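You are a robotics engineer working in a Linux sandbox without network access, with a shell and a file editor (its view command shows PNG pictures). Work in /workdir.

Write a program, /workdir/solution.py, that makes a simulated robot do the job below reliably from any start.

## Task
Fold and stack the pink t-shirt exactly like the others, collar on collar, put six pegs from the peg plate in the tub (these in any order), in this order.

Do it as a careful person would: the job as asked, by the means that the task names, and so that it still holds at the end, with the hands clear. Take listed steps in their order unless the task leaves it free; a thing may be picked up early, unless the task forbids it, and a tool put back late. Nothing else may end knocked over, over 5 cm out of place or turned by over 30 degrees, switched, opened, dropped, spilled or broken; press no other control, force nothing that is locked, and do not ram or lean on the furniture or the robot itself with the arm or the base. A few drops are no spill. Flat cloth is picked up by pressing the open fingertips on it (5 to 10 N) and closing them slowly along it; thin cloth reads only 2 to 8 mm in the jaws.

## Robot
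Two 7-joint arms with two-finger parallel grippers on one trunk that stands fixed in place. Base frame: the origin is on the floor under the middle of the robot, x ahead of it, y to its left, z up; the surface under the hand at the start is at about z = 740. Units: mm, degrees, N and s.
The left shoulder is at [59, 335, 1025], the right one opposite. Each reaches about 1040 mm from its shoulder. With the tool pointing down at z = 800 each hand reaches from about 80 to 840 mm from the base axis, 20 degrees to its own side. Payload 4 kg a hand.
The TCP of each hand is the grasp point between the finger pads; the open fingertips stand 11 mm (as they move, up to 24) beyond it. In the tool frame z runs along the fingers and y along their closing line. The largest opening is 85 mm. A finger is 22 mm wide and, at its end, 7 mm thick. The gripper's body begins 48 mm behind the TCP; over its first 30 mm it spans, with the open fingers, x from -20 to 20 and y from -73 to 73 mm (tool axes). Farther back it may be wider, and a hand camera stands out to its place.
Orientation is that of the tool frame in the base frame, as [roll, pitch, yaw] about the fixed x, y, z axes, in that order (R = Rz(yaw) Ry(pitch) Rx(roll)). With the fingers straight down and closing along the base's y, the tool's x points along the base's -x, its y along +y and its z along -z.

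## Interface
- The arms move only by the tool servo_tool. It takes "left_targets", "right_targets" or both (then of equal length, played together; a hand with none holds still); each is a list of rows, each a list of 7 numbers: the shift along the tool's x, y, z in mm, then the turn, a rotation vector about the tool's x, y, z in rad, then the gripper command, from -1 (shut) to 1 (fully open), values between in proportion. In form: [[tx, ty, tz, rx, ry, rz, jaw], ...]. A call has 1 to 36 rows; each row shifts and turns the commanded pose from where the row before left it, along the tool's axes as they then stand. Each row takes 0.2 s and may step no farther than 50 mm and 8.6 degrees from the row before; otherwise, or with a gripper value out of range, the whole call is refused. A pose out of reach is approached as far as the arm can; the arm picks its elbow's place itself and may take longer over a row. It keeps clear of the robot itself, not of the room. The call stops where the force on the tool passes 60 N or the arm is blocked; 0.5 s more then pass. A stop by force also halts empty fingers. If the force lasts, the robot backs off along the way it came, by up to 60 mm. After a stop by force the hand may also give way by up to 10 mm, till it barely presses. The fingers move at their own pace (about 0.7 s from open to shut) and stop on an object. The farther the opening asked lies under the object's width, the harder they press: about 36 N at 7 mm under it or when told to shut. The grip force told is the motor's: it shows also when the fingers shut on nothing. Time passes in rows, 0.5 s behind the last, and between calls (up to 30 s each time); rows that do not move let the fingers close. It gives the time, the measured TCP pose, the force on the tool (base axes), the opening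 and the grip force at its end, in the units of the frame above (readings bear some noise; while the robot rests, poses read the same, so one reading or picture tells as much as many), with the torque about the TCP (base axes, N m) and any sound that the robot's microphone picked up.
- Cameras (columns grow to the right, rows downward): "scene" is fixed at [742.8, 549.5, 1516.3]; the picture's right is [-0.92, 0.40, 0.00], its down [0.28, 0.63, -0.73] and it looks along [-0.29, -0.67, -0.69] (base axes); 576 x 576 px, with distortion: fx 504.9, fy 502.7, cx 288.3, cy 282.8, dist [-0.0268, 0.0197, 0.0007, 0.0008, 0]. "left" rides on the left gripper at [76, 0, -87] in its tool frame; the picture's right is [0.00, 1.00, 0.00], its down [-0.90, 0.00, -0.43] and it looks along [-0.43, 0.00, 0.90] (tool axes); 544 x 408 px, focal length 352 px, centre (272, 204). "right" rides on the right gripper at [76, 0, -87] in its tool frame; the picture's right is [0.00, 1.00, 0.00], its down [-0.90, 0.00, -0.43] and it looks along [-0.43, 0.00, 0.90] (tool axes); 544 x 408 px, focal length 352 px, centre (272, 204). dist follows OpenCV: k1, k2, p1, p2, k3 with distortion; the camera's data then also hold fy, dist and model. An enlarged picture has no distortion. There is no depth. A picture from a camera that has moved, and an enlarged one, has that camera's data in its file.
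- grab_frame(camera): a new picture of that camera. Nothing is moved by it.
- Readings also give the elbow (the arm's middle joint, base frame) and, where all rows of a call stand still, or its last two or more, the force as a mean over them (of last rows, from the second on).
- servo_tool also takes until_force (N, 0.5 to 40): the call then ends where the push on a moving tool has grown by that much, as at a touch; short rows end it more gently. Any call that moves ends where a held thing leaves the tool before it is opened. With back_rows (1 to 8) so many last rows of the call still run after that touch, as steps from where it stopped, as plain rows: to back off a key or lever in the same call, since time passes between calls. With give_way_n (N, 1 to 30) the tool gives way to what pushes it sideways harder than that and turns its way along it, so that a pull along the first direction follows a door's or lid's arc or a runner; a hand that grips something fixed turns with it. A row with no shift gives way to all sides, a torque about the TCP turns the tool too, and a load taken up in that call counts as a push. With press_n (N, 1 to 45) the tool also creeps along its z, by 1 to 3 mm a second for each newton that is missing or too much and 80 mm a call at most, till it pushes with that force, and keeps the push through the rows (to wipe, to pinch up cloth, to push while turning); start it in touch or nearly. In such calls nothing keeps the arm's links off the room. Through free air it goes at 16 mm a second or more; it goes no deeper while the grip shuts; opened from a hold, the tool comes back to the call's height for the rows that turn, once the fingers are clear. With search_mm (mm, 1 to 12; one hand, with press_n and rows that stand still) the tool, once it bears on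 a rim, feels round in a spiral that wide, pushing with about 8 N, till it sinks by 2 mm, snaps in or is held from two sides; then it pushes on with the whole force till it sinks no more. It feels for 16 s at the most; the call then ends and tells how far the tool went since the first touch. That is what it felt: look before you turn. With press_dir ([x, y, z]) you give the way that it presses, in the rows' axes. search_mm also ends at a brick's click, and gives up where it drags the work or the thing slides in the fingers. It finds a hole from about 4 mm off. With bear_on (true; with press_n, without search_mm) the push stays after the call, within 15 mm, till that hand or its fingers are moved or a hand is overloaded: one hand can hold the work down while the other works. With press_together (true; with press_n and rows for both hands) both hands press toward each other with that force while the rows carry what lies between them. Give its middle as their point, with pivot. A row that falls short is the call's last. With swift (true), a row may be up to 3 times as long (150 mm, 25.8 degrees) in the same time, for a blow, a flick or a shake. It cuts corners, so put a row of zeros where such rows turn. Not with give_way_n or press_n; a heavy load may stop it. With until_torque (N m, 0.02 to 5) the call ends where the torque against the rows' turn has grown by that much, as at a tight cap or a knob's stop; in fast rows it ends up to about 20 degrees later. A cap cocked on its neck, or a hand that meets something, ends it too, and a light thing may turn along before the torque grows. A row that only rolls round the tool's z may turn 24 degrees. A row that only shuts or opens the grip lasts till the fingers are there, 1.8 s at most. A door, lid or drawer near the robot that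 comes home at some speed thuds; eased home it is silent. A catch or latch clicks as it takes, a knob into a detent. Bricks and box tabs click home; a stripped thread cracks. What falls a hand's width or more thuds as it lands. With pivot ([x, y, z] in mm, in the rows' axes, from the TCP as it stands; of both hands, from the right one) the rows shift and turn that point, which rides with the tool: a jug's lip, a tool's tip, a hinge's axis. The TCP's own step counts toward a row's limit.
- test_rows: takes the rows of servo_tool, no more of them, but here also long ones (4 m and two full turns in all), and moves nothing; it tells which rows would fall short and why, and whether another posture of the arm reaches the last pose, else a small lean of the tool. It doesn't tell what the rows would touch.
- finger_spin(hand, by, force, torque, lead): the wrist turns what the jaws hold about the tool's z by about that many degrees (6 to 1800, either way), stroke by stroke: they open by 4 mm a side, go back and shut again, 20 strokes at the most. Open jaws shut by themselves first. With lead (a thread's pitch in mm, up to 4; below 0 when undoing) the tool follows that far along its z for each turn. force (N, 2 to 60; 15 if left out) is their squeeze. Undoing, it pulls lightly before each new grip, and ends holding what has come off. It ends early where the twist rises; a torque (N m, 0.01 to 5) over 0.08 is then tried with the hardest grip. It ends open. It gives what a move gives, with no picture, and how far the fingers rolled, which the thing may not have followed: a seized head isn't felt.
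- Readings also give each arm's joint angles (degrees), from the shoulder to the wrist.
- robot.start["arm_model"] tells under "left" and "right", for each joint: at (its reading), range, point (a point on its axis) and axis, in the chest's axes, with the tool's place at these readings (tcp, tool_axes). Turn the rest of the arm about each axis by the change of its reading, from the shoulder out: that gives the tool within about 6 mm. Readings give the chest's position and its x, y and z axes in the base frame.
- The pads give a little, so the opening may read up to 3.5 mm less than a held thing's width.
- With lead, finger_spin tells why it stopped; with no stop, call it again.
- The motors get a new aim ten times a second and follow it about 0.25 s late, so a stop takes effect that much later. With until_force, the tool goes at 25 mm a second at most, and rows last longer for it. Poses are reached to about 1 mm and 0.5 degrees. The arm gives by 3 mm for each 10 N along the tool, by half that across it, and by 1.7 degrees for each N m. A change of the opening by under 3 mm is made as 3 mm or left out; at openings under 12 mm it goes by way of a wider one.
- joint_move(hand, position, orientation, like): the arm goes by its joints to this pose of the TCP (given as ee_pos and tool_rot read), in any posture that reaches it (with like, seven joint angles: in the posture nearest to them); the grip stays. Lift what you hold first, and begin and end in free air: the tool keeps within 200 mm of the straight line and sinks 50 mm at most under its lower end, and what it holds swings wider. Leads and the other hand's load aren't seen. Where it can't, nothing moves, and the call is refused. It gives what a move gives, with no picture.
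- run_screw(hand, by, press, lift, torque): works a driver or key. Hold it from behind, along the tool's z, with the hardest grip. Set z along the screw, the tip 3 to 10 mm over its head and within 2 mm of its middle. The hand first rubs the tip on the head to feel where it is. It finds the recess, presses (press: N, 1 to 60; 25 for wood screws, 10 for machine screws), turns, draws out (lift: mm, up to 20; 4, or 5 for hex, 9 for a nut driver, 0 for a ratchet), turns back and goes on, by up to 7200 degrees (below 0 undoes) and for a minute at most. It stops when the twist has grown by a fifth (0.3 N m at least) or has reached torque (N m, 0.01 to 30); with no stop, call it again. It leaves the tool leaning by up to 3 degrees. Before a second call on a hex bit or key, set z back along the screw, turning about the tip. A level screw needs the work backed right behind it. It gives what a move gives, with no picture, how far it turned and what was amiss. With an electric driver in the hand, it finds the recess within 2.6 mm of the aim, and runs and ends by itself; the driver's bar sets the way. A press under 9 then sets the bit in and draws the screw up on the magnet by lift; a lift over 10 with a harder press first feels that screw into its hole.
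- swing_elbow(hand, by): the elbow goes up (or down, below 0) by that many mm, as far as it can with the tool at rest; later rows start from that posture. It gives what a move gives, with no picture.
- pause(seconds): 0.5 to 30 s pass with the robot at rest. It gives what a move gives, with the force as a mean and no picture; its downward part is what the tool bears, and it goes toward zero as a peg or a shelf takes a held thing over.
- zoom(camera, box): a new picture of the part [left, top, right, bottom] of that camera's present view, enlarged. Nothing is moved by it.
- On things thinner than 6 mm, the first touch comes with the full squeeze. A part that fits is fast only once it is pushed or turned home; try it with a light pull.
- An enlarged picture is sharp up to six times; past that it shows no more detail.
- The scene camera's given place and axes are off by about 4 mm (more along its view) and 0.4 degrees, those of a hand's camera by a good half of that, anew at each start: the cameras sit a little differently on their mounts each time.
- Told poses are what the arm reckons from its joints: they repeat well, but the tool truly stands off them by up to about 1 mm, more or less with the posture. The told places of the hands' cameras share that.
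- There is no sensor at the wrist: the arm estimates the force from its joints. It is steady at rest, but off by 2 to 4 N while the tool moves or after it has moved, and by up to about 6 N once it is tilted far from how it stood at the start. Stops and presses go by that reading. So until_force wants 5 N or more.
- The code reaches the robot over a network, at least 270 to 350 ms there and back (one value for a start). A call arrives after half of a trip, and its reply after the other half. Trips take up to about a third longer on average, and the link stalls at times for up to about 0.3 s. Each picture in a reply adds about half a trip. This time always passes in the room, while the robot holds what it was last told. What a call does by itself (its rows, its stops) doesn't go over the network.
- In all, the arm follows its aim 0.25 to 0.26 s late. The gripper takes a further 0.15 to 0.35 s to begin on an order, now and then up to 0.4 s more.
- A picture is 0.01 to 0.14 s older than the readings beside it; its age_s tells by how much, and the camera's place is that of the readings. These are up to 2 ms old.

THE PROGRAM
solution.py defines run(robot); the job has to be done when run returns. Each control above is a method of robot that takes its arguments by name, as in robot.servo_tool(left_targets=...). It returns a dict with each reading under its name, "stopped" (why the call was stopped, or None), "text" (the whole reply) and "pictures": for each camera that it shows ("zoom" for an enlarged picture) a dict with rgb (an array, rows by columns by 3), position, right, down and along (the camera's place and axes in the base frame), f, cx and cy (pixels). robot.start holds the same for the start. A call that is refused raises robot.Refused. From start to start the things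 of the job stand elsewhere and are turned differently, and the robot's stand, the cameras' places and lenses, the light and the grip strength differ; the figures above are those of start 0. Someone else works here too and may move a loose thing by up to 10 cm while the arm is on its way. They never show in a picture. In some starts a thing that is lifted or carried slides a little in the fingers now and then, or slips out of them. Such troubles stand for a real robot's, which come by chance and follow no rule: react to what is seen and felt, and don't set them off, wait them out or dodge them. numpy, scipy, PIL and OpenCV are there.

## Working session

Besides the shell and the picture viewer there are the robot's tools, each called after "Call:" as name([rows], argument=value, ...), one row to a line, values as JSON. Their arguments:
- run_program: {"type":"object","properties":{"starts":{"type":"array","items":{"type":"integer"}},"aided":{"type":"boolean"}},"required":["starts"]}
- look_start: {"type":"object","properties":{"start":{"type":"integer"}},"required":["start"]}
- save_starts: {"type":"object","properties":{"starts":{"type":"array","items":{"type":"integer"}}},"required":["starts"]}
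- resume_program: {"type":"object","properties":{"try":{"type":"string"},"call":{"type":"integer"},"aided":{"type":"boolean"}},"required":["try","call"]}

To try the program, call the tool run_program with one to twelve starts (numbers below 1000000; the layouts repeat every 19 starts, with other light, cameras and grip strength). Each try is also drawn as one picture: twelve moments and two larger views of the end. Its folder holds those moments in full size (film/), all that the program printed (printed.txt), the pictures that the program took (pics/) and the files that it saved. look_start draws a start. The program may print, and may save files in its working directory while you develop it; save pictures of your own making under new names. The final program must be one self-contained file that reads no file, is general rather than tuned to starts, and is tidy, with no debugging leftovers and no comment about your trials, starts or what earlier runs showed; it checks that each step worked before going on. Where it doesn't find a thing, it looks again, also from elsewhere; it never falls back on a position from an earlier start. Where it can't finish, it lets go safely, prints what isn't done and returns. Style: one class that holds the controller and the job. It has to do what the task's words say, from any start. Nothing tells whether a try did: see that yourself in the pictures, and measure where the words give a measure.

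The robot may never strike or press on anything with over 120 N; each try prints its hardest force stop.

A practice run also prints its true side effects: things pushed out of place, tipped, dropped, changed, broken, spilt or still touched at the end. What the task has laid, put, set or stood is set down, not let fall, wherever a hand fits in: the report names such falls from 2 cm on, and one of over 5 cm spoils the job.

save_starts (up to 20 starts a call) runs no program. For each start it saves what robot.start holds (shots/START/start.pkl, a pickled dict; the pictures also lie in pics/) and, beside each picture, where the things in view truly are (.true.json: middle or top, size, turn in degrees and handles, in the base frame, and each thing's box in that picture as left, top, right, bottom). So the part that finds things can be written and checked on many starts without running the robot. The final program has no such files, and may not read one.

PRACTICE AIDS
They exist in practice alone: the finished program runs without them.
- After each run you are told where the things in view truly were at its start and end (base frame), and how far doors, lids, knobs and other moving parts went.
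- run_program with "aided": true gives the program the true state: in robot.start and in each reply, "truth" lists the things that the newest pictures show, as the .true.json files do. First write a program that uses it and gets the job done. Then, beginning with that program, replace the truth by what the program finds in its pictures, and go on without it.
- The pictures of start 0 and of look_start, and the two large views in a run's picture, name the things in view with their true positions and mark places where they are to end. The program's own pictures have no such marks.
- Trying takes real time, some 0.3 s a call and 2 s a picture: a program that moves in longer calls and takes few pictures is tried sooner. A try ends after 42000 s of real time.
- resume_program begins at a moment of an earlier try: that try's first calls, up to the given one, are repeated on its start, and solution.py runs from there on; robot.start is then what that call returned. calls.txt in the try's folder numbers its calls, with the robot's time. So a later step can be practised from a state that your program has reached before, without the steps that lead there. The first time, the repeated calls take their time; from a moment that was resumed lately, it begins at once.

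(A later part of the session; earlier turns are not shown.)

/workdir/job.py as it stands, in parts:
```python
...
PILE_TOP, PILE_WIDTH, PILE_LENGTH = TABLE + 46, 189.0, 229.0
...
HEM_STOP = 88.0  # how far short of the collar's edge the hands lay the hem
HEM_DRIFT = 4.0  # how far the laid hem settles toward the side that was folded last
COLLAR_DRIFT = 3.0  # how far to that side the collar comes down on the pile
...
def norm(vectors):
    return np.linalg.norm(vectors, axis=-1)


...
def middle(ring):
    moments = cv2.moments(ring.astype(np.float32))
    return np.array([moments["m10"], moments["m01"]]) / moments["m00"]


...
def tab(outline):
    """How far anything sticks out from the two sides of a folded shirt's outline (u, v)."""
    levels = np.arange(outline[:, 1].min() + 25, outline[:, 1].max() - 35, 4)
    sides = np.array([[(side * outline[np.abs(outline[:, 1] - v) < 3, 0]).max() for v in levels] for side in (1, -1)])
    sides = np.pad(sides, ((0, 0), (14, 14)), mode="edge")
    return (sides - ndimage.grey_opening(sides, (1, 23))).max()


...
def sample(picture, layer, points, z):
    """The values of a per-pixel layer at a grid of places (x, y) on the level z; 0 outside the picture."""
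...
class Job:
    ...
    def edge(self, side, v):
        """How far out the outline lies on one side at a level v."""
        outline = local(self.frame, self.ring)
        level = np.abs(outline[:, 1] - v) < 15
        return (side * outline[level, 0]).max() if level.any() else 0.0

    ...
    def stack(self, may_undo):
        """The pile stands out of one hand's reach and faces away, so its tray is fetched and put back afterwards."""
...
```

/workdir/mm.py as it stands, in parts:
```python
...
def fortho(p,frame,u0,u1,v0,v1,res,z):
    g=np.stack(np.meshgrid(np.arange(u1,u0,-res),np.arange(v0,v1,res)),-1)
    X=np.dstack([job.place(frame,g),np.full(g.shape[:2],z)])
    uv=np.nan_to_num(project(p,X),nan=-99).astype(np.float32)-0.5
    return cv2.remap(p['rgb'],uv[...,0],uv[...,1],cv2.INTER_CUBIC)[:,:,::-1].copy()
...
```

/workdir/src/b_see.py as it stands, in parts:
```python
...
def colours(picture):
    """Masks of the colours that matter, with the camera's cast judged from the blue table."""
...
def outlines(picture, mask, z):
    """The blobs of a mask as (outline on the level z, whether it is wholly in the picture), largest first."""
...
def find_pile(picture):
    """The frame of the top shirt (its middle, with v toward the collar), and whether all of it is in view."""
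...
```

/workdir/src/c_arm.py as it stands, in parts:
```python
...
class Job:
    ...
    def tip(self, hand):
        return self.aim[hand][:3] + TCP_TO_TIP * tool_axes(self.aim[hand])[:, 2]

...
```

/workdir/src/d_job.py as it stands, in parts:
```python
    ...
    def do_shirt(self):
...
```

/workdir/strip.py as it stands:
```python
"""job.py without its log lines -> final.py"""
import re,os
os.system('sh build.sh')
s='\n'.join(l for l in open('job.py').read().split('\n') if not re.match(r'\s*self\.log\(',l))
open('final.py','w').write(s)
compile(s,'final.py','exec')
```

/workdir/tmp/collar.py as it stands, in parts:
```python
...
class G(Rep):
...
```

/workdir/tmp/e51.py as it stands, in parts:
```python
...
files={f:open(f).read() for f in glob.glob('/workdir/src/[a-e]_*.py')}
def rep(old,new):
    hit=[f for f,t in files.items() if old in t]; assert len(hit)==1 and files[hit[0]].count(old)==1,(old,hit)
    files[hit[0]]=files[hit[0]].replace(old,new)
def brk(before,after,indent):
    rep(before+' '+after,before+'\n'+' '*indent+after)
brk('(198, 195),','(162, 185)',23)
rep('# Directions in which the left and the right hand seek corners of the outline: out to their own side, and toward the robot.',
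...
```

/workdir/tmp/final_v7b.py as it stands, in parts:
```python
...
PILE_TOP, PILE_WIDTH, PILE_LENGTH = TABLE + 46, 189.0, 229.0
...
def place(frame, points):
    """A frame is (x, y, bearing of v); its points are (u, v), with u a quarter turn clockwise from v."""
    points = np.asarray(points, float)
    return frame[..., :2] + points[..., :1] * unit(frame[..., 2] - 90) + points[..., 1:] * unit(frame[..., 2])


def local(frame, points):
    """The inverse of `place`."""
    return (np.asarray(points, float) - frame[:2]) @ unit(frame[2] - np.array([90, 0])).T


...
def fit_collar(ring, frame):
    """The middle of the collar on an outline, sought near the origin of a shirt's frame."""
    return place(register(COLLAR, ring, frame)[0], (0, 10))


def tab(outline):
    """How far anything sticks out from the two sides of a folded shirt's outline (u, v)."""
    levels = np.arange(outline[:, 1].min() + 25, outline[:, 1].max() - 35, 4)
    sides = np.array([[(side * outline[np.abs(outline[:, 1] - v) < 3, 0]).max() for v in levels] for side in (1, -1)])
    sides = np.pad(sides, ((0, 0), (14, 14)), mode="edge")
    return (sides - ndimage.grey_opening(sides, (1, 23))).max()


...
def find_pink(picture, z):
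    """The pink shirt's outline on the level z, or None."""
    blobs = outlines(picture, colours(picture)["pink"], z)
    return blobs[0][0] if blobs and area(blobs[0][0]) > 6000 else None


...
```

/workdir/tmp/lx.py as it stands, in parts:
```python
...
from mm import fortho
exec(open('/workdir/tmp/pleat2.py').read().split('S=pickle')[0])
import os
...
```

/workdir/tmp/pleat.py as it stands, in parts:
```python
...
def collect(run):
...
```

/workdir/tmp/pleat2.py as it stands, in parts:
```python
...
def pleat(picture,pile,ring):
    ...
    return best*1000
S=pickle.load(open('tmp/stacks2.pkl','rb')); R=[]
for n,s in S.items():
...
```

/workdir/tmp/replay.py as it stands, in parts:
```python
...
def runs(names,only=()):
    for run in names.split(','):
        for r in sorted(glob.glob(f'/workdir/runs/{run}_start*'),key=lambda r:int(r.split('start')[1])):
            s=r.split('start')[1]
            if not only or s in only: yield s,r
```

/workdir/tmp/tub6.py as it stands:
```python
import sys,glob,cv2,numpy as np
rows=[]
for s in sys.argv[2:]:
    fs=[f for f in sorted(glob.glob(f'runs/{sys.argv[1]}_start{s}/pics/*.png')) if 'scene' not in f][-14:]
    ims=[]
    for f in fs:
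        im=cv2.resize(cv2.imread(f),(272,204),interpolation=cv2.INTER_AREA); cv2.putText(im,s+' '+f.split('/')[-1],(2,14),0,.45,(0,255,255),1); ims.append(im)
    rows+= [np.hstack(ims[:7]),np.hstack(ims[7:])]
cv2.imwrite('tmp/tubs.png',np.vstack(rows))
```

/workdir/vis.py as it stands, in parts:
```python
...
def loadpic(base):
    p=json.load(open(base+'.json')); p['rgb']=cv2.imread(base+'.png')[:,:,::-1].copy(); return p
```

View /workdir/tmp/v.png

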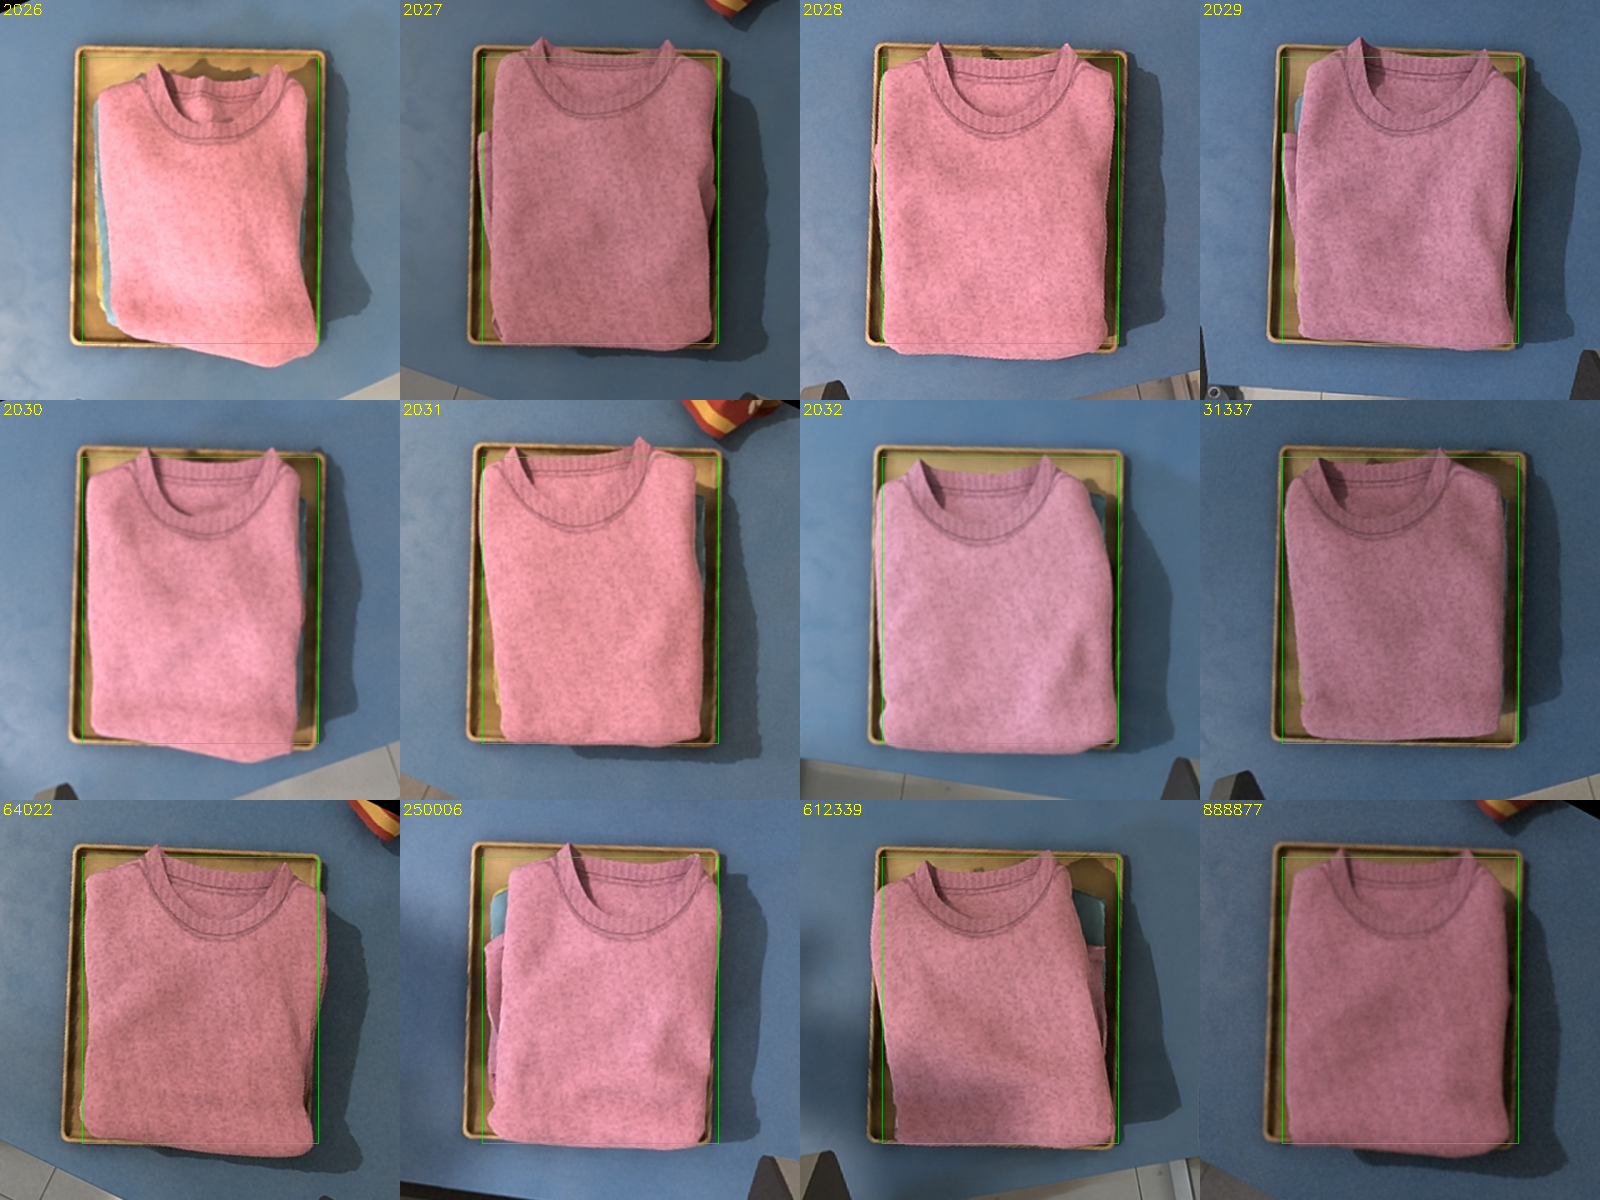

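View /workdir/tmp/tubs.png

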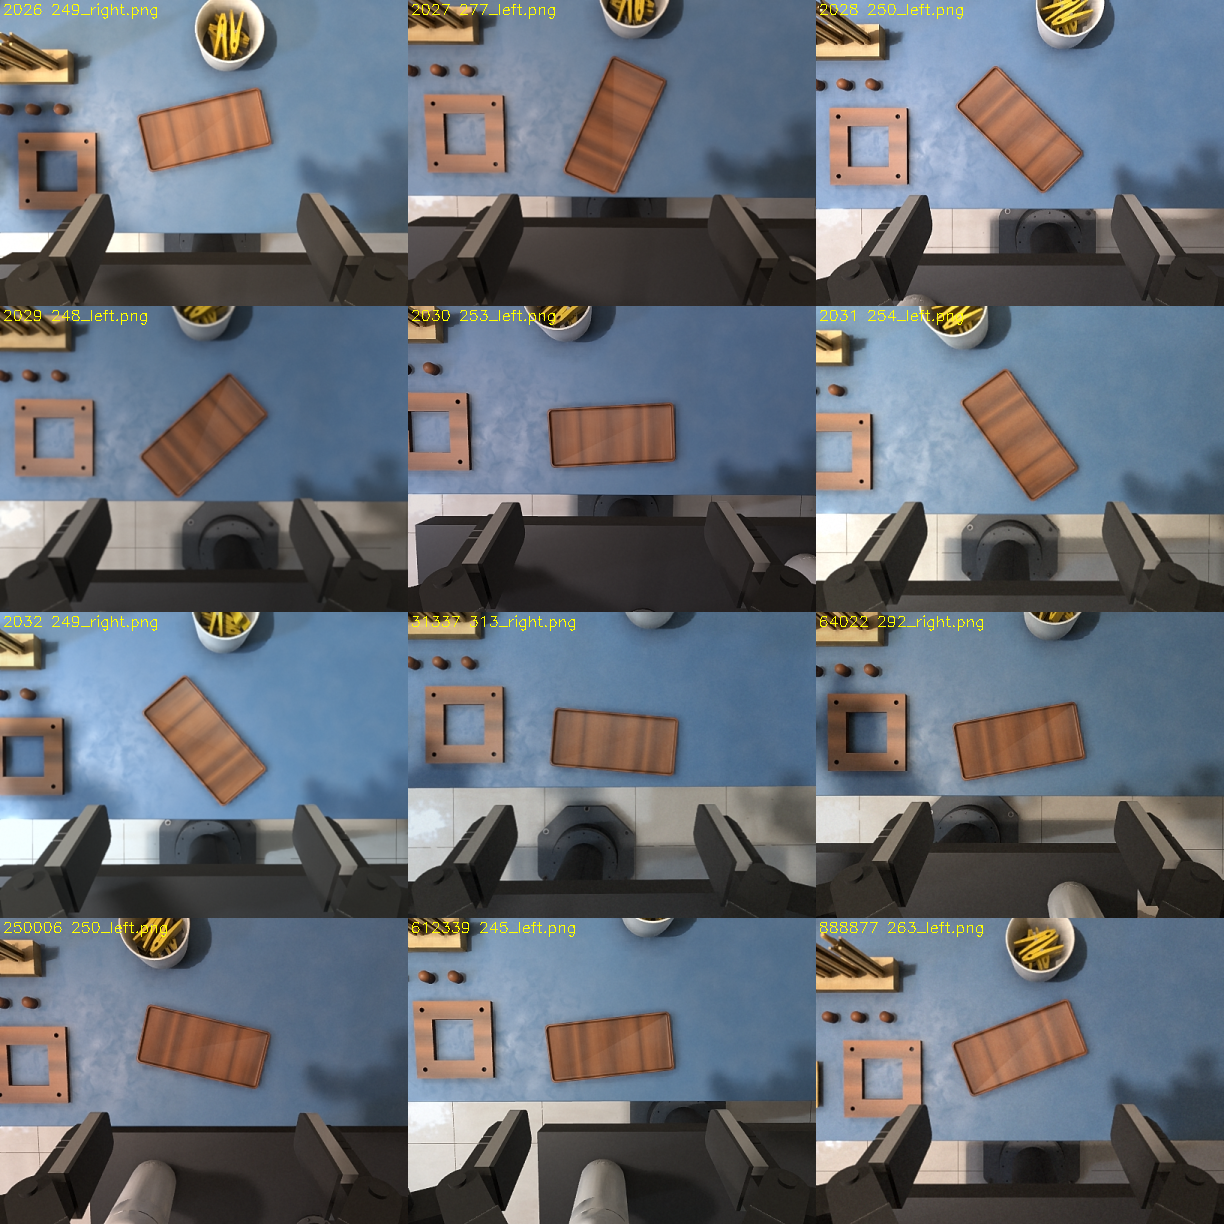

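```bash
cd /workdir && cmp solution.py tmp/final_v7b.py && cmp solution.py runs/054_start2026/solution.py && echo "solution.py is the file that ran"; cat > tmp/m54.py <<'E'
import sys,pickle; sys.path.insert(0,'/workdir'); sys.path.insert(0,'/workdir/tmp')
from pleat import *
from mm import fortho
exec(open('/workdir/tmp/pleat2.py').read().split('S=pickle')[0])
S=collect(sys.argv[1]); pickle.dump(S,open(f'tmp/stacks_{sys.argv[1]}.pkl','wb')); ims=[]
for n,s in S.items():
    p,pile=s[-1][:2]; ring=find_pink(p,PILE_TOP+18); o=local(pile,ring)
    c=local(pile,fit_collar(ring,np.r_[place(pile,(0,o[:,1].max())),pile[2]+180]))[0]
    print(n.ljust(11),len(s),s[-1][2][-14:],'collar u %3.0f tab %2.0f pleat %.1f'%(c,tab(o),pleat(p,pile,ring)))
    if n.split('_')[1] in sys.argv[2:]:
        im=fortho(p,pile+[0,0,180],-150,150,-150,150,.5,804)
        for k in range(0,601,20): cv2.line(im,(k,290),(k,300 if k%100 else 310),(0,255,255),1)
        cv2.putText(im,n+' (ticks 10 mm)',(2,14),0,.5,(0,255,255),1); ims.append(im)
cv2.imwrite('tmp/v.png',np.hstack(ims))
E
python3 tmp/m54.py 054 2026 250006 612339; python3 tmp/tub6.py 054 31337 612339
```

```text
solution.py is the file that ran
054_2026    2 167_right.json collar u  13 tab  1 pleat 2.4
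054_2027    2 192_right.json collar u   4 tab  8 pleat 2.6
054_2028    2 168_right.json collar u   2 tab  3 pleat 2.6
054_2029    2 166_right.json collar u  14 tab 12 pleat 3.1
054_2030    2 172_right.json collar u   8 tab  6 pleat 2.6
054_2031    2 172_right.json collar u -17 tab  1 pleat 2.1
054_2032    2 166_right.json collar u -14 tab  1 pleat 1.9
054_250006  2 169_right.json collar u  22 tab  5 pleat 3.6
054_31337   4 234_right.json collar u -16 tab  2 pleat 2.8
054_612339  2 163_right.json collar u -14 tab  4 pleat 2.7
054_64022   4 213_right.json collar u  12 tab  3 pleat 3.6
054_888877  2 180_right.json collar u   3 tab  4 pleat 3.0
```

View /workdir/tmp/v.png

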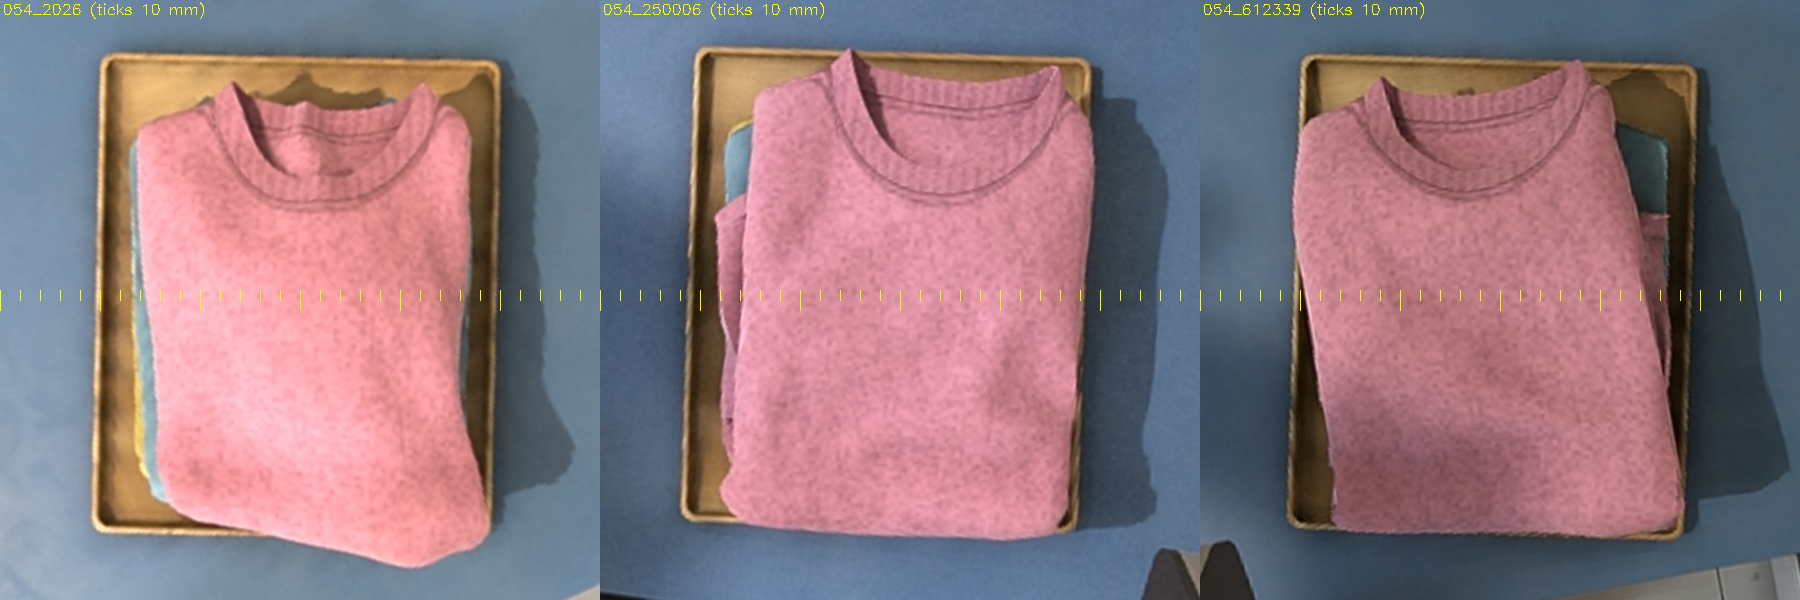

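View /workdir/tmp/tubs.png

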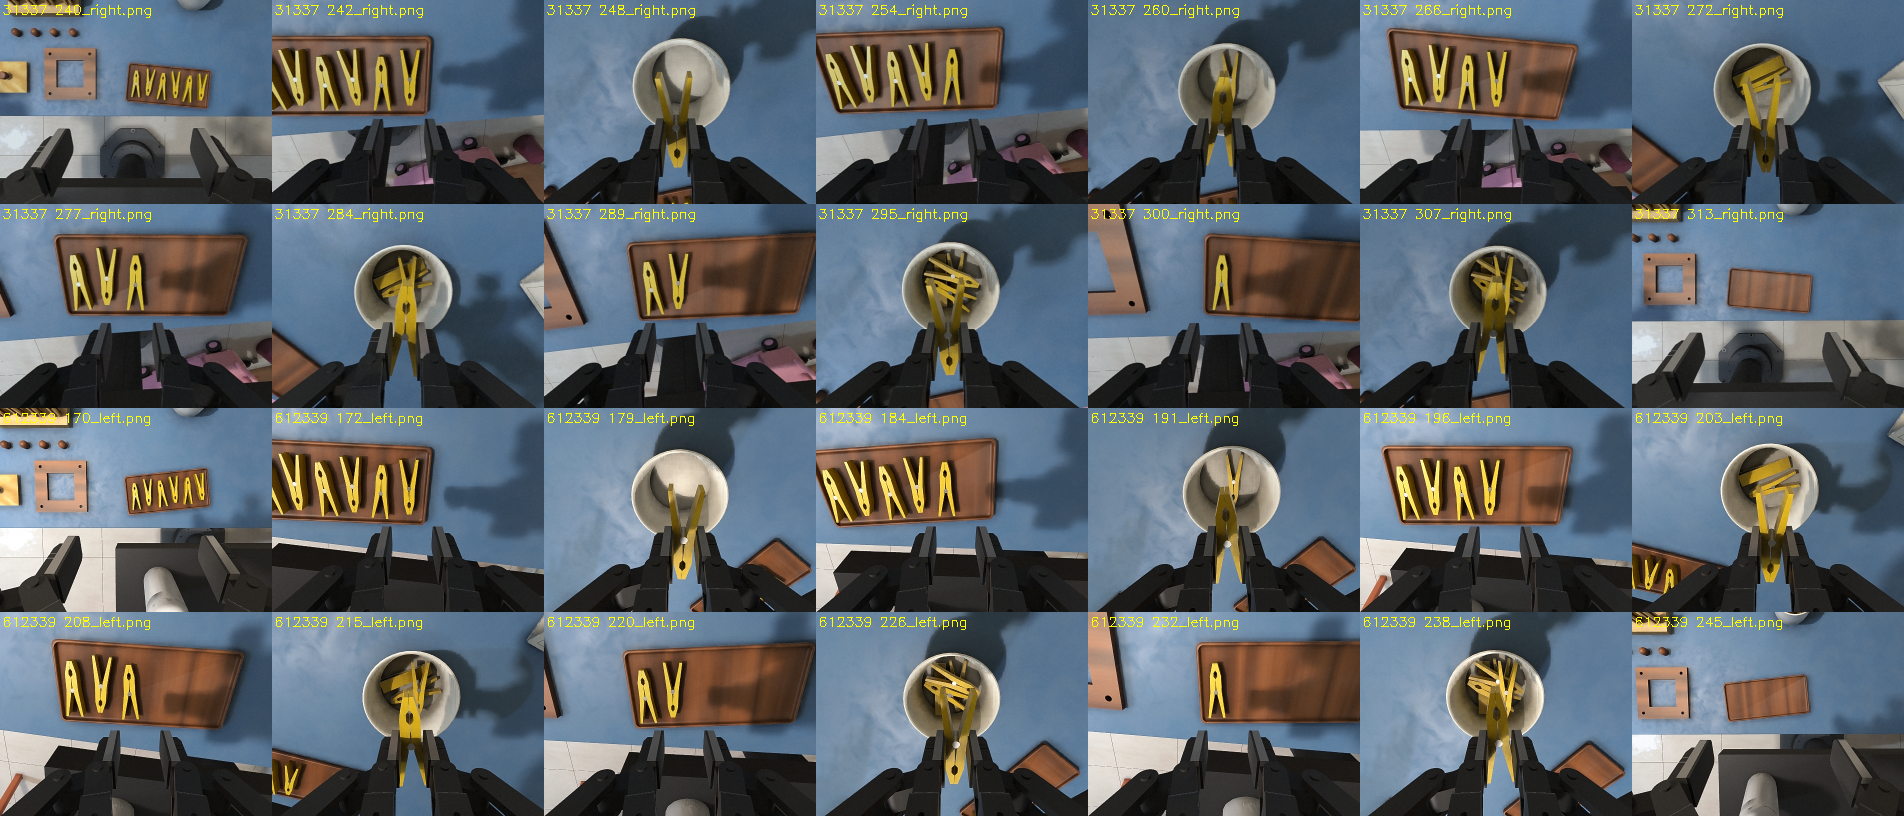

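```bash
cd /workdir; cat tmp/flat.py | head -60; cat > tmp/seq7.py <<'E'
# collects the folding steps of final runs: tmp/seq_RUN.pkl
import sys; sys.path.insert(0,'/workdir'); sys.path.insert(0,'/workdir/tmp')
from collar import *
class H(G):
    def __init__(s,r): G.__init__(s,r); s.seq=[]; s.on=False; s.logs=[]
    def log(s,*a): s.logs.append(a)
    def note(s,n): s.seq.append(dict(name=n,pic=s.lastpic,frame=s.frame.copy(),ring=s.ring,pins=[],pile=s.pile.copy(),logs=len(s.logs)))
    def fold(s): s.on=True; s.seq=[]; s.note('flat'); G.fold(s)
    def track(s,still): G.track(s,still); s.note('side')
    def see_packet(s):
        r=G.see_packet(s); s.note('packet'); s.seq[-1]['packet']=r; return r
    def pinch(s,grips,**k):
        G.pinch(s,grips,**k)
        if s.on: s.seq[-1]['pins']+=[(g[0],s.tip(h),s.aim[h].copy()) for h,g in grips.items()]
    def let_go(s,ways,*a,**k):
        if s.on: s.seq[-1].setdefault('ends',[]).extend((s.tip(h),s.aim[h].copy()) for h in ways)
        G.let_go(s,ways,*a,**k)
    def see_stack(s): G.see_stack(s); s.note('stack')
out={}
for st,r in runs(sys.argv[1]):
    j=H(r); j.old=False
    try: j.do_shirt()
    except (Stop,Mishap) as e: print(st,e)
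    out[f'{sys.argv[1]}_{st}']=dict(seq=j.seq,logs=j.logs); print(st,[x['name'] for x in j.seq],flush=True)
pickle.dump(out,open(f'/workdir/tmp/seq_{sys.argv[1]}.pkl','wb'))
E
(python3 tmp/seq7.py 050 > tmp/o1.txt 2>&1 & python3 tmp/seq7.py 054 > tmp/o2.txt 2>&1; wait); cat tmp/o1.txt tmp/o2.txt
```

```text
# ortho views of the flatten stages with the pinch places
import sys; sys.path.insert(0,'/workdir'); sys.path.insert(0,'/workdir/tmp')
from replay import *
import os
N=int(os.environ.get('N',300))
def ortho(p,frame,n=N,half=330,cv=200):
    g=np.stack(np.meshgrid(np.linspace(half,-half,n),np.linspace(cv-half,cv+half,n)),-1)
    pts=place(frame,g)
    return np.dstack([sample(p,p['rgb'][...,c],pts,TABLE+6) for c in (2,1,0)]).astype(np.uint8).copy()
def px(frame,xy,n=N,half=330,cv=200):
    u,v=local(frame,xy[:2]); return int((half-u)/(2*half)*n),int((v-cv+half)/(2*half)*n)
class F(Rep):
    def __init__(s,r): Rep.__init__(s,r); s.st=[]
    def view_patch(s,o=85):
        s.pic=Rep.view_patch(s,o); return s.pic
    def see_shirt(s):
        Rep.see_shirt(s); s.st.append([s.pic,s.ring,[]])
    def pinch(s,grips,**k):
        Rep.pinch(s,grips,**k); s.st[-1][2]+=[(g[0],s.tip(h)) for h,g in grips.items()]
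if __name__=='__main__':
    tiles=[]; data={}
    for st,r in runs(sys.argv[1],sys.argv[3:]):
        j=F(r)
        try: j.survey(); j.flatten()
        except (Stop,Mishap) as e: pass
        data[st]=(j.plan,j.st)
        print(st,int(st)%19,j.plan.round(),[np.round(l[2:],1).tolist() for l in j.L if l[0]=='fit'])
        for k in map(int,sys.argv[2].split(',')):
            p,ring,pin=j.st[min(k,len(j.st)-1)]
            im=ortho(p,j.plan)
            for a,b in pin:
                cv2.circle(im,px(j.plan,a),3,(0,255,0),1); cv2.circle(im,px(j.plan,b),2,(0,0,0),-1)
            cv2.putText(im,f'{st} L{int(st)%19} s{k}',(2,14),0,.5,(0,255,255),1); tiles.append(im)
    pickle.dump(data,open(f'tmp/flat_{sys.argv[1]}.pkl','wb'))
    per=int(os.environ.get('PER',6))
    while len(tiles)%per: tiles.append(tiles[0]*0)
    cv2.imwrite('tmp/v.png',np.vstack([np.hstack(tiles[i:i+per]) for i in range(0,len(tiles),per)]))
2001 ['flat', 'side', 'side', 'side', 'side', 'packet', 'packet', 'stack', 'stack', 'stack', 'stack']
2006 ['flat', 'side', 'side', 'side', 'side', 'packet', 'packet', 'stack', 'stack', 'stack', 'stack']
2014 ['flat', 'side', 'side', 'side', 'side', 'packet', 'packet', 'stack', 'stack']
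2015 ['flat', 'side', 'side', 'side', 'side', 'side', 'packet', 'packet', 'stack', 'stack']
2016 ['flat', 'side', 'side', 'side', 'side', 'packet', 'packet', 'stack', 'stack']
2017 ['flat', 'side', 'side', 'side', 'side', 'packet', 'packet', 'stack', 'stack']
2018 ['flat', 'side', 'side', 'side', 'side', 'packet', 'packet', 'stack', 'stack']
2019 ['flat', 'side', 'side', 'side', 'side', 'packet', 'packet', 'stack', 'stack']
2021 ['flat', 'side', 'side', 'side', 'side', 'packet', 'packet', 'stack', 'stack']
2022 ['flat', 'side', 'side', 'side', 'side', 'packet', 'packet', 'stack', 'stack']
2023 ['flat', 'side', 'side', 'side', 'side', 'packet', 'packet', 'stack', 'stack']
2024 ['flat', 'side', 'side', 'side', 'side', 'packet', 'packet', 'stack', 'stack']
2026 ['flat', 'side', 'side', 'side', 'side', 'packet', 'packet', 'stack', 'stack']
2027 ['flat', 'side', 'side', 'side', 'side', 'packet', 'packet', 'stack', 'stack']
2028 ['flat', 'side', 'side', 'side', 'side', 'packet', 'packet', 'stack', 'stack']
2029 ['flat', 'side', 'side', 'side', 'side', 'packet', 'packet', 'stack', 'stack']
2030 ['flat', 'side', 'side', 'side', 'side', 'packet', 'packet', 'stack', 'stack']
2031 ['flat', 'side', 'side', 'side', 'side', 'packet', 'packet', 'stack', 'stack']
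2032 ['flat', 'side', 'side', 'side', 'side', 'packet', 'packet', 'stack', 'stack']
31337 ['flat', 'side', 'side', 'side', 'side', 'packet', 'packet', 'stack', 'stack', 'stack', 'stack']
64022 ['flat', 'side', 'side', 'side', 'side', 'packet', 'packet', 'stack', 'stack', 'stack', 'stack']
250006 ['flat', 'side', 'side', 'side', 'side', 'packet', 'packet', 'stack', 'stack']
612339 ['flat', 'side', 'side', 'side', 'side', 'packet', 'packet', 'stack', 'stack']
888877 ['flat', 'side', 'side', 'side', 'side', 'packet', 'packet', 'stack', 'stack']
```

```bash
cd /workdir && cat > tmp/sv.py <<'E'
import sys,pickle,os; sys.path.insert(0,'/workdir'); sys.path.insert(0,'/workdir/tmp')
from job import *
import glob
Q={}
for f in sorted(glob.glob('tmp/seq_0*.pkl')): Q.update(pickle.load(open(f,'rb')))
def ortho(p,frame,z,box,s):
    g=np.stack(np.meshgrid(np.arange(box[1],box[0],-s),np.arange(box[2],box[3],s)),-1); pts=place(frame,g)
    return np.dstack([sample(p,p['rgb'][...,c],pts,z) for c in (2,1,0)]).astype(np.uint8).copy()
def steps(q):
    s=q['seq']; return [x for x in s if x['name']=='side'][-1],[x for x in s if x['name']=='packet'][-1],[x for x in s if x['name']=='stack'][-1]
if __name__=='__main__':
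    cols=[]; S=1.0
    for n in sys.argv[1:]:
        k=[x for x in Q if x.endswith('_'+n)][0]; a,b,c=steps(Q[k]); T=[]
        for x,z,box in ((a,748,(-125,125,-15,455)),(b,758,(-125,125,-15,255))):
            im=ortho(x['pic'],x['frame'],z,box,S); P=lambda xy:tuple(int(t) for t in (local(x['frame'],xy[:2])*(-1,1)+(125,15))/S)
            for u in(-88,0,88): cv2.line(im,(int((125+u)/S),0),(int((125+u)/S),999),(0,130,0),1)
            for _,t,_ in x['pins']: cv2.circle(im,P(t),3,(0,0,0),-1)
            if x is b:
                for t,_ in a['ends']: cv2.circle(im,P(t),4,(255,255,0),1)
            T.append(im)
        fr=np.r_[place(c['pile'],(0,PILE_LENGTH/2)),c['pile'][2]+180]
        T.append(ortho(c['pic'],fr,804,(-125,125,-15,255),S)[:,::-1])  # mirrored, so that sides match the packet's
        im=np.vstack(T); cv2.putText(im,n,(2,14),0,.5,(0,255,255),1); cols.append(im)
    cv2.imwrite('tmp/v.png',np.hstack(cols))
E
python3 tmp/sv.py 250006 612339 2029 2027 2026 2021 888877 2024
```

```text
(no output)
```

View /workdir/tmp/v.png

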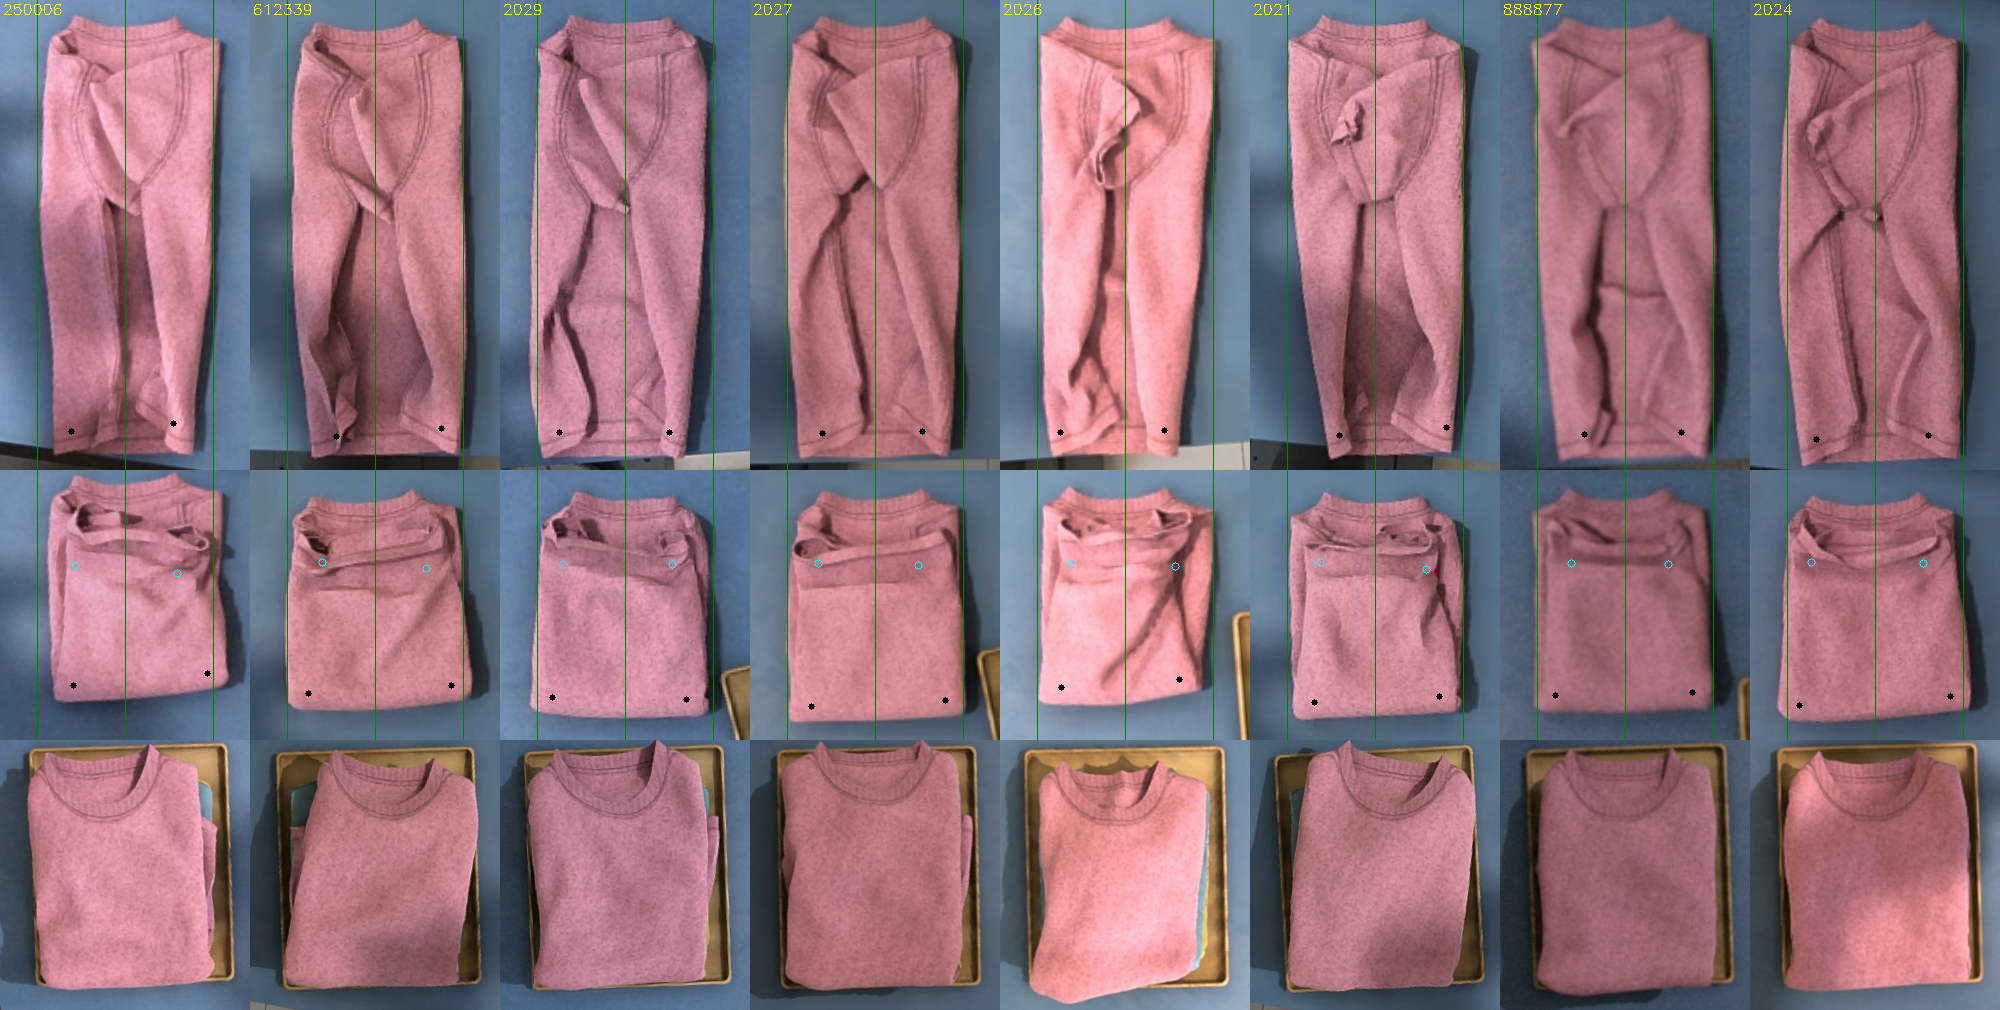

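```bash
cd /workdir && cat > tmp/step.py <<'E'
import sys; sys.path.insert(0,'/workdir/tmp')
from sv import *
def step(o):
    levels=np.arange(o[:,1].min()+25,o[:,1].max()-55,4)
    sides=np.array([[(s*o[np.abs(o[:,1]-v)<3,0]).max() for v in levels] for s in (1,-1)])
    return (sides[:,:-4]-sides[:,4:]).max(1)
def wid(o,lo,hi):
    vs=np.arange(lo,hi,5); return np.array([np.median([(s*o[np.abs(o[:,1]-v)<3,0]).max() for v in vs]) for s in(1,-1)])
if __name__=='__main__':
    R=[]
    for k,q in Q.items():
        if sys.argv[1:] and k[:3] not in sys.argv[1:]: continue
        a,b,c=steps(q); o=local(a['frame'],a['ring']); st=[x for x in q['seq'] if x['name']=='stack'][0]
        f=local(c['pile'],c['ring']); top=f[:,1].max(); f0=local(st['pile'],st['ring'])
        cu=local(c['pile'],fit_collar(c['ring'],np.r_[place(c['pile'],(0,top)),c['pile'][2]+180]))[0]
        r=[*wid(o,60,130),*wid(o,200,240),*wid(o,390,420),wid(f,top-62,top-48).sum(),wid(f,f[:,1].min()+25,f[:,1].min()+55).sum(),step(f0).max(),step(f).max(),tab(f),cu]; R.append(r)
        print(k.ljust(11),'shoulder %3.0f %3.0f mid %3.0f %3.0f hem %3.0f %3.0f | stack shoulders %3.0f fold %3.0f step %2.0f %2.0f tab %2.0f collar %3.0f'%tuple(r))
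    print(np.mean(R,0).round(),np.std(R,0).round(),sep='\n')
    B=[]
    for k,q in Q.items():
        from vis import loadpic
        fs=[f for f in sorted(glob.glob(f'runs/{k[:3]}_start{k[4:]}/pics/*.json')) if 'scene' not in f and '/000_' not in f]
        for f in fs[14:17]:
            p=loadpic(f[:-5]); p={a:(np.array(v) if isinstance(v,list) else v) for a,v in p.items()}
            fr,whole=find_pile(p)
            if fr is not None and whole and p['position'][2]<1330:
                o=local(fr,outlines(p,colours(p)['cyan'],PILE_TOP-5)[0][0]); t=o[:,1].max(); B.append([wid(o,t-62,t-48).sum(),wid(o,o[:,1].min()+25,o[:,1].min()+55).sum()]); break
    print('blue shirt: shoulders, fold',np.median(B,0).round(),len(B))
E
python3 tmp/step.py; grep -n "CREASE\|crease" src/*.py | grep -v creases
```

```text
050_2001    shoulder  84  85 mid  83  82 hem  73  60 | stack shoulders 172 fold 162 step  2  1 tab  2 collar  13
050_2006    shoulder  84  80 mid  85  86 hem  75  94 | stack shoulders 171 fold 168 step  5  5 tab  5 collar  -5
050_2014    shoulder  87  86 mid  86  91 hem  74  86 | stack shoulders 175 fold 167 step  5  4 tab  5 collar   8
050_2015    shoulder  88  88 mid  82  80 hem  79  75 | stack shoulders 174 fold 165 step  4  3 tab  2 collar  10
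050_2016    shoulder  90  83 mid  85  81 hem  74  70 | stack shoulders 182 fold 165 step  8  7 tab 11 collar -12
050_2017    shoulder  86  89 mid  87  82 hem  83  79 | stack shoulders 169 fold 166 step 11 12 tab  9 collar   8
050_2018    shoulder  82  86 mid  84  82 hem  71  70 | stack shoulders 181 fold 166 step  2  5 tab  5 collar   7
050_2019    shoulder  86  88 mid  91  89 hem  74  89 | stack shoulders 180 fold 180 step  7  7 tab 12 collar  11
050_2021    shoulder  86  91 mid  78  90 hem  52  80 | stack shoulders 172 fold 171 step  3  4 tab  5 collar -20
050_2022    shoulder  74 100 mid  78  92 hem  75  82 | stack shoulders 182 fold 173 step  3  3 tab  2 collar   5
050_2023    shoulder  86  87 mid  85  89 hem  80  81 | stack shoulders 182 fold 177 step  8  7 tab  6 collar   9
050_2024    shoulder  89  84 mid  96  83 hem  80  86 | stack shoulders 180 fold 178 step  2  3 tab  4 collar   6
054_2026    shoulder  84  90 mid  83  78 hem  80  57 | stack shoulders 164 fold 159 step  6  5 tab  1 collar  13
054_2027    shoulder  89  85 mid  90  84 hem  79  79 | stack shoulders 176 fold 174 step 12 13 tab  8 collar   4
054_2028    shoulder  95  87 mid  94  82 hem  87  70 | stack shoulders 189 fold 176 step  4  2 tab  3 collar   2
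054_2029    shoulder  87  82 mid  94  80 hem  90  64 | stack shoulders 174 fold 166 step 13 15 tab 12 collar  14
054_2030    shoulder  79  94 mid  72  88 hem  69  80 | stack shoulders 170 fold 163 step  3  3 tab  6 collar   8
054_2031    shoulder  90  81 mid  86  81 hem  78  70 | stack shoulders 173 fold 160 step  4  3 tab  1 collar -17
054_2032    shoulder  92  83 mid 101  83 hem  77  76 | stack shoulders 180 fold 189 step  7  5 tab  1 collar -13
054_31337   shoulder 101  72 mid  92  67 hem  81  47 | stack shoulders 175 fold 158 step  1  2 tab  2 collar -16
054_64022   shoulder  84  96 mid  89  92 hem  74  91 | stack shoulders 193 fold 181 step  5  7 tab  4 collar  12
054_250006  shoulder  82  93 mid  85  88 hem  72  71 | stack shoulders 172 fold 172 step 14 17 tab  5 collar  22
054_612339  shoulder  82  89 mid  83  92 hem  68  87 | stack shoulders 166 fold 175 step 18 18 tab  4 collar -14
054_888877  shoulder  90  87 mid  88  91 hem  71  88 | stack shoulders 174 fold 175 step  5  3 tab  4 collar   3
[ 87.  87.  87.  85.  76.  76. 176. 170.   6.   6.   5.   2.]
[ 5.  6.  6.  6.  7. 11.  7.  8.  4.  5.  3. 12.]
blue shirt: shoulders, fold [175. 168.] 20
src/a_head.py:45:CREASE = 88.0  # how far from the shirt's middle its sides are folded in
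src/d_job.py:327:    def fold_hem_corner(self, side, crease):
src/d_job.py:332:        self.carry_over(side, (side * (2 * crease - 4) - u, v - 5), 16, -70 * side, 35)
src/d_job.py:333:        if self.edge(side, 420) > crease + 40:
src/d_job.py:336:    def fold_sleeve(self, side, crease, reach):
src/d_job.py:351:        self.log("sleeve tip", tip, "held", u, v, "line", crease)
src/d_job.py:352:        self.carry_over(side, (side * (2 * crease - reach) + tip[0] - u, v - SLEEVE_PULL),
src/d_job.py:354:        if max(self.edge(side, v) for v in range(60, 260, 25)) > crease + 45:
src/d_job.py:358:        """Folds each side in, the hem first. The second crease makes up half of what the first is off."""
src/d_job.py:359:        crease = CREASE
src/d_job.py:363:                self.retry(lambda: self.fold_hem_corner(side, crease), self.see_shirt)
src/d_job.py:364:            self.retry(lambda: self.fold_sleeve(side, crease, reach), self.see_shirt)
src/d_job.py:365:            if max(self.edge(side, v) for v in (370, 400, 420)) > crease + 25:
src/d_job.py:366:                self.retry(lambda: self.fold_hem_corner(side, crease), self.see_shirt)
src/d_job.py:367:            crease += np.clip(0.5 * (crease + 2 - np.mean([self.edge(side, v) for v in (80, 150, 220)])), -8, 8)
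```

```bash
cd /workdir && cp -r src tmp/src_v7b && cat > tmp/e52.py <<'E'
exec(open('/workdir/tmp/e51.py').read().split("brk('(198")[0])
rep("CREASE = 88.0  # how far from the shirt's middle its sides are folded in\n",
    "CREASE = 91.0  # how far from the shirt's middle its sides are folded in\n"
    "HEM_TAPER = 10.0  # how much farther in the hem is folded, so that it stays hidden under the shoulders\n")
rep("(side * (2 * crease - 4) - u, v - 5), 16,","(side * (2 * (crease - HEM_TAPER) - 4) - u, v - 5), 16,")
rep("if self.edge(side, 420) > crease + 40:","if self.edge(side, 420) > crease + 35:")
rep("for v in (370, 400, 420)) > crease + 25:","for v in (370, 400, 420)) > crease + 18:")
rep("HEM_DRIFT = 4.0","HEM_DRIFT = 5.0")
rep('''sides of a folded shirt's outline (u, v)."""''','''sides of a folded shirt's outline (u, v), as a bump or a step."""''')
rep('''    sides = np.pad(sides, ((0, 0), (14, 14)), mode="edge")
    return (sides - ndimage.grey_opening(sides, (1, 23))).max()''',
'''    step = (sides[:, :-9] - sides[:, 4:-5]).max()  # the hem's corner, where the lower layer shows beside the upper
    sides = np.pad(sides, ((0, 0), (14, 14)), mode="edge")
    return max(step, (sides - ndimage.grey_opening(sides, (1, 23))).max())''')
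for f,t in files.items(): open(f,'w').write(t)
E
python3 tmp/e52.py && python3 strip.py && diff tmp/final_v7b.py final.py; awk 'length($0)>120' final.py; cat > tmp/t52.py <<'E'
import sys,pickle; sys.path.insert(0,'/workdir'); sys.path.insert(0,'/workdir/tmp')
from job import *
from mm import fortho
S=pickle.load(open('tmp/stacks2.pkl','rb')); S.update(pickle.load(open('tmp/stacks_054.pkl','rb'))); R=[]
for n,s in S.items():
    p,pile=s[0][:2]; ring=find_pink(p,PILE_TOP+18)
    if ring is None or norm(middle(ring)-pile[:2])>40: continue
    o=local(pile,ring)
    if np.abs(np.array([-o.min(0),o.max(0)])-(PILE_WIDTH/2,PILE_LENGTH/2)).max()>27: continue
    R.append((tab(o),n))
R.sort(reverse=True); print(len(R),[(int(round(a)),n) for a,n in R[:20]]); cols=[]
for a,n in R[:12]:
    p,pile=S[n][0][:2]; im=cv2.resize(fortho(p,pile+[0,0,180],-140,140,-140,140,.5,804),(280,280),interpolation=cv2.INTER_AREA); cv2.putText(im,f'{n} {a:.0f}',(2,14),0,.5,(0,255,255),1); cols.append(im)
cv2.imwrite('tmp/v.png',np.vstack([np.hstack(cols[i:i+6]) for i in (0,6)]))
E
python3 tmp/t52.py
```

```text
45c45,46
< CREASE = 88.0  # how far from the shirt's middle its sides are folded in
---
> CREASE = 91.0  # how far from the shirt's middle its sides are folded in
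> HEM_TAPER = 10.0  # how much farther in the hem is folded, so that it stays hidden under the shoulders
48c49
< HEM_DRIFT = 4.0  # how far the laid hem settles toward the side that was folded last
---
> HEM_DRIFT = 5.0  # how far the laid hem settles toward the side that was folded last
172c173
<     """How far anything sticks out from the two sides of a folded shirt's outline (u, v)."""
---
>     """How far anything sticks out from the two sides of a folded shirt's outline (u, v), as a bump or a step."""
174a176
>     step = (sides[:, :-9] - sides[:, 4:-5]).max()  # the hem's corner, where the lower layer shows beside the upper
176c178
<     return (sides - ndimage.grey_opening(sides, (1, 23))).max()
---
>     return max(step, (sides - ndimage.grey_opening(sides, (1, 23))).max())
964,965c966,967
<         self.carry_over(side, (side * (2 * crease - 4) - u, v - 5), 16, -70 * side, 35)
<         if self.edge(side, 420) > crease + 40:
---
>         self.carry_over(side, (side * (2 * (crease - HEM_TAPER) - 4) - u, v - 5), 16, -70 * side, 35)
>         if self.edge(side, 420) > crease + 35:
996c998
<             if max(self.edge(side, v) for v in (370, 400, 420)) > crease + 25:
---
>             if max(self.edge(side, v) for v in (370, 400, 420)) > crease + 18:
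56 [(24, '047_1051'), (18, '054_612339'), (16, '047_429'), (14, '054_250006'), (13, '054_2029'), (12, '050_2019'), (12, '050_2016'), (12, '054_2027'), (12, '050_2017'), (10, '025_276'), (10, '047_1026'), (9, '047_401'), (9, '049_1094'), (8, '049_1013'), (8, '050_2023'), (7, '038_503513'), (7, '049_1011'), (7, '047_1041'), (7, '049_1018'), (7, '038_97851')]
```

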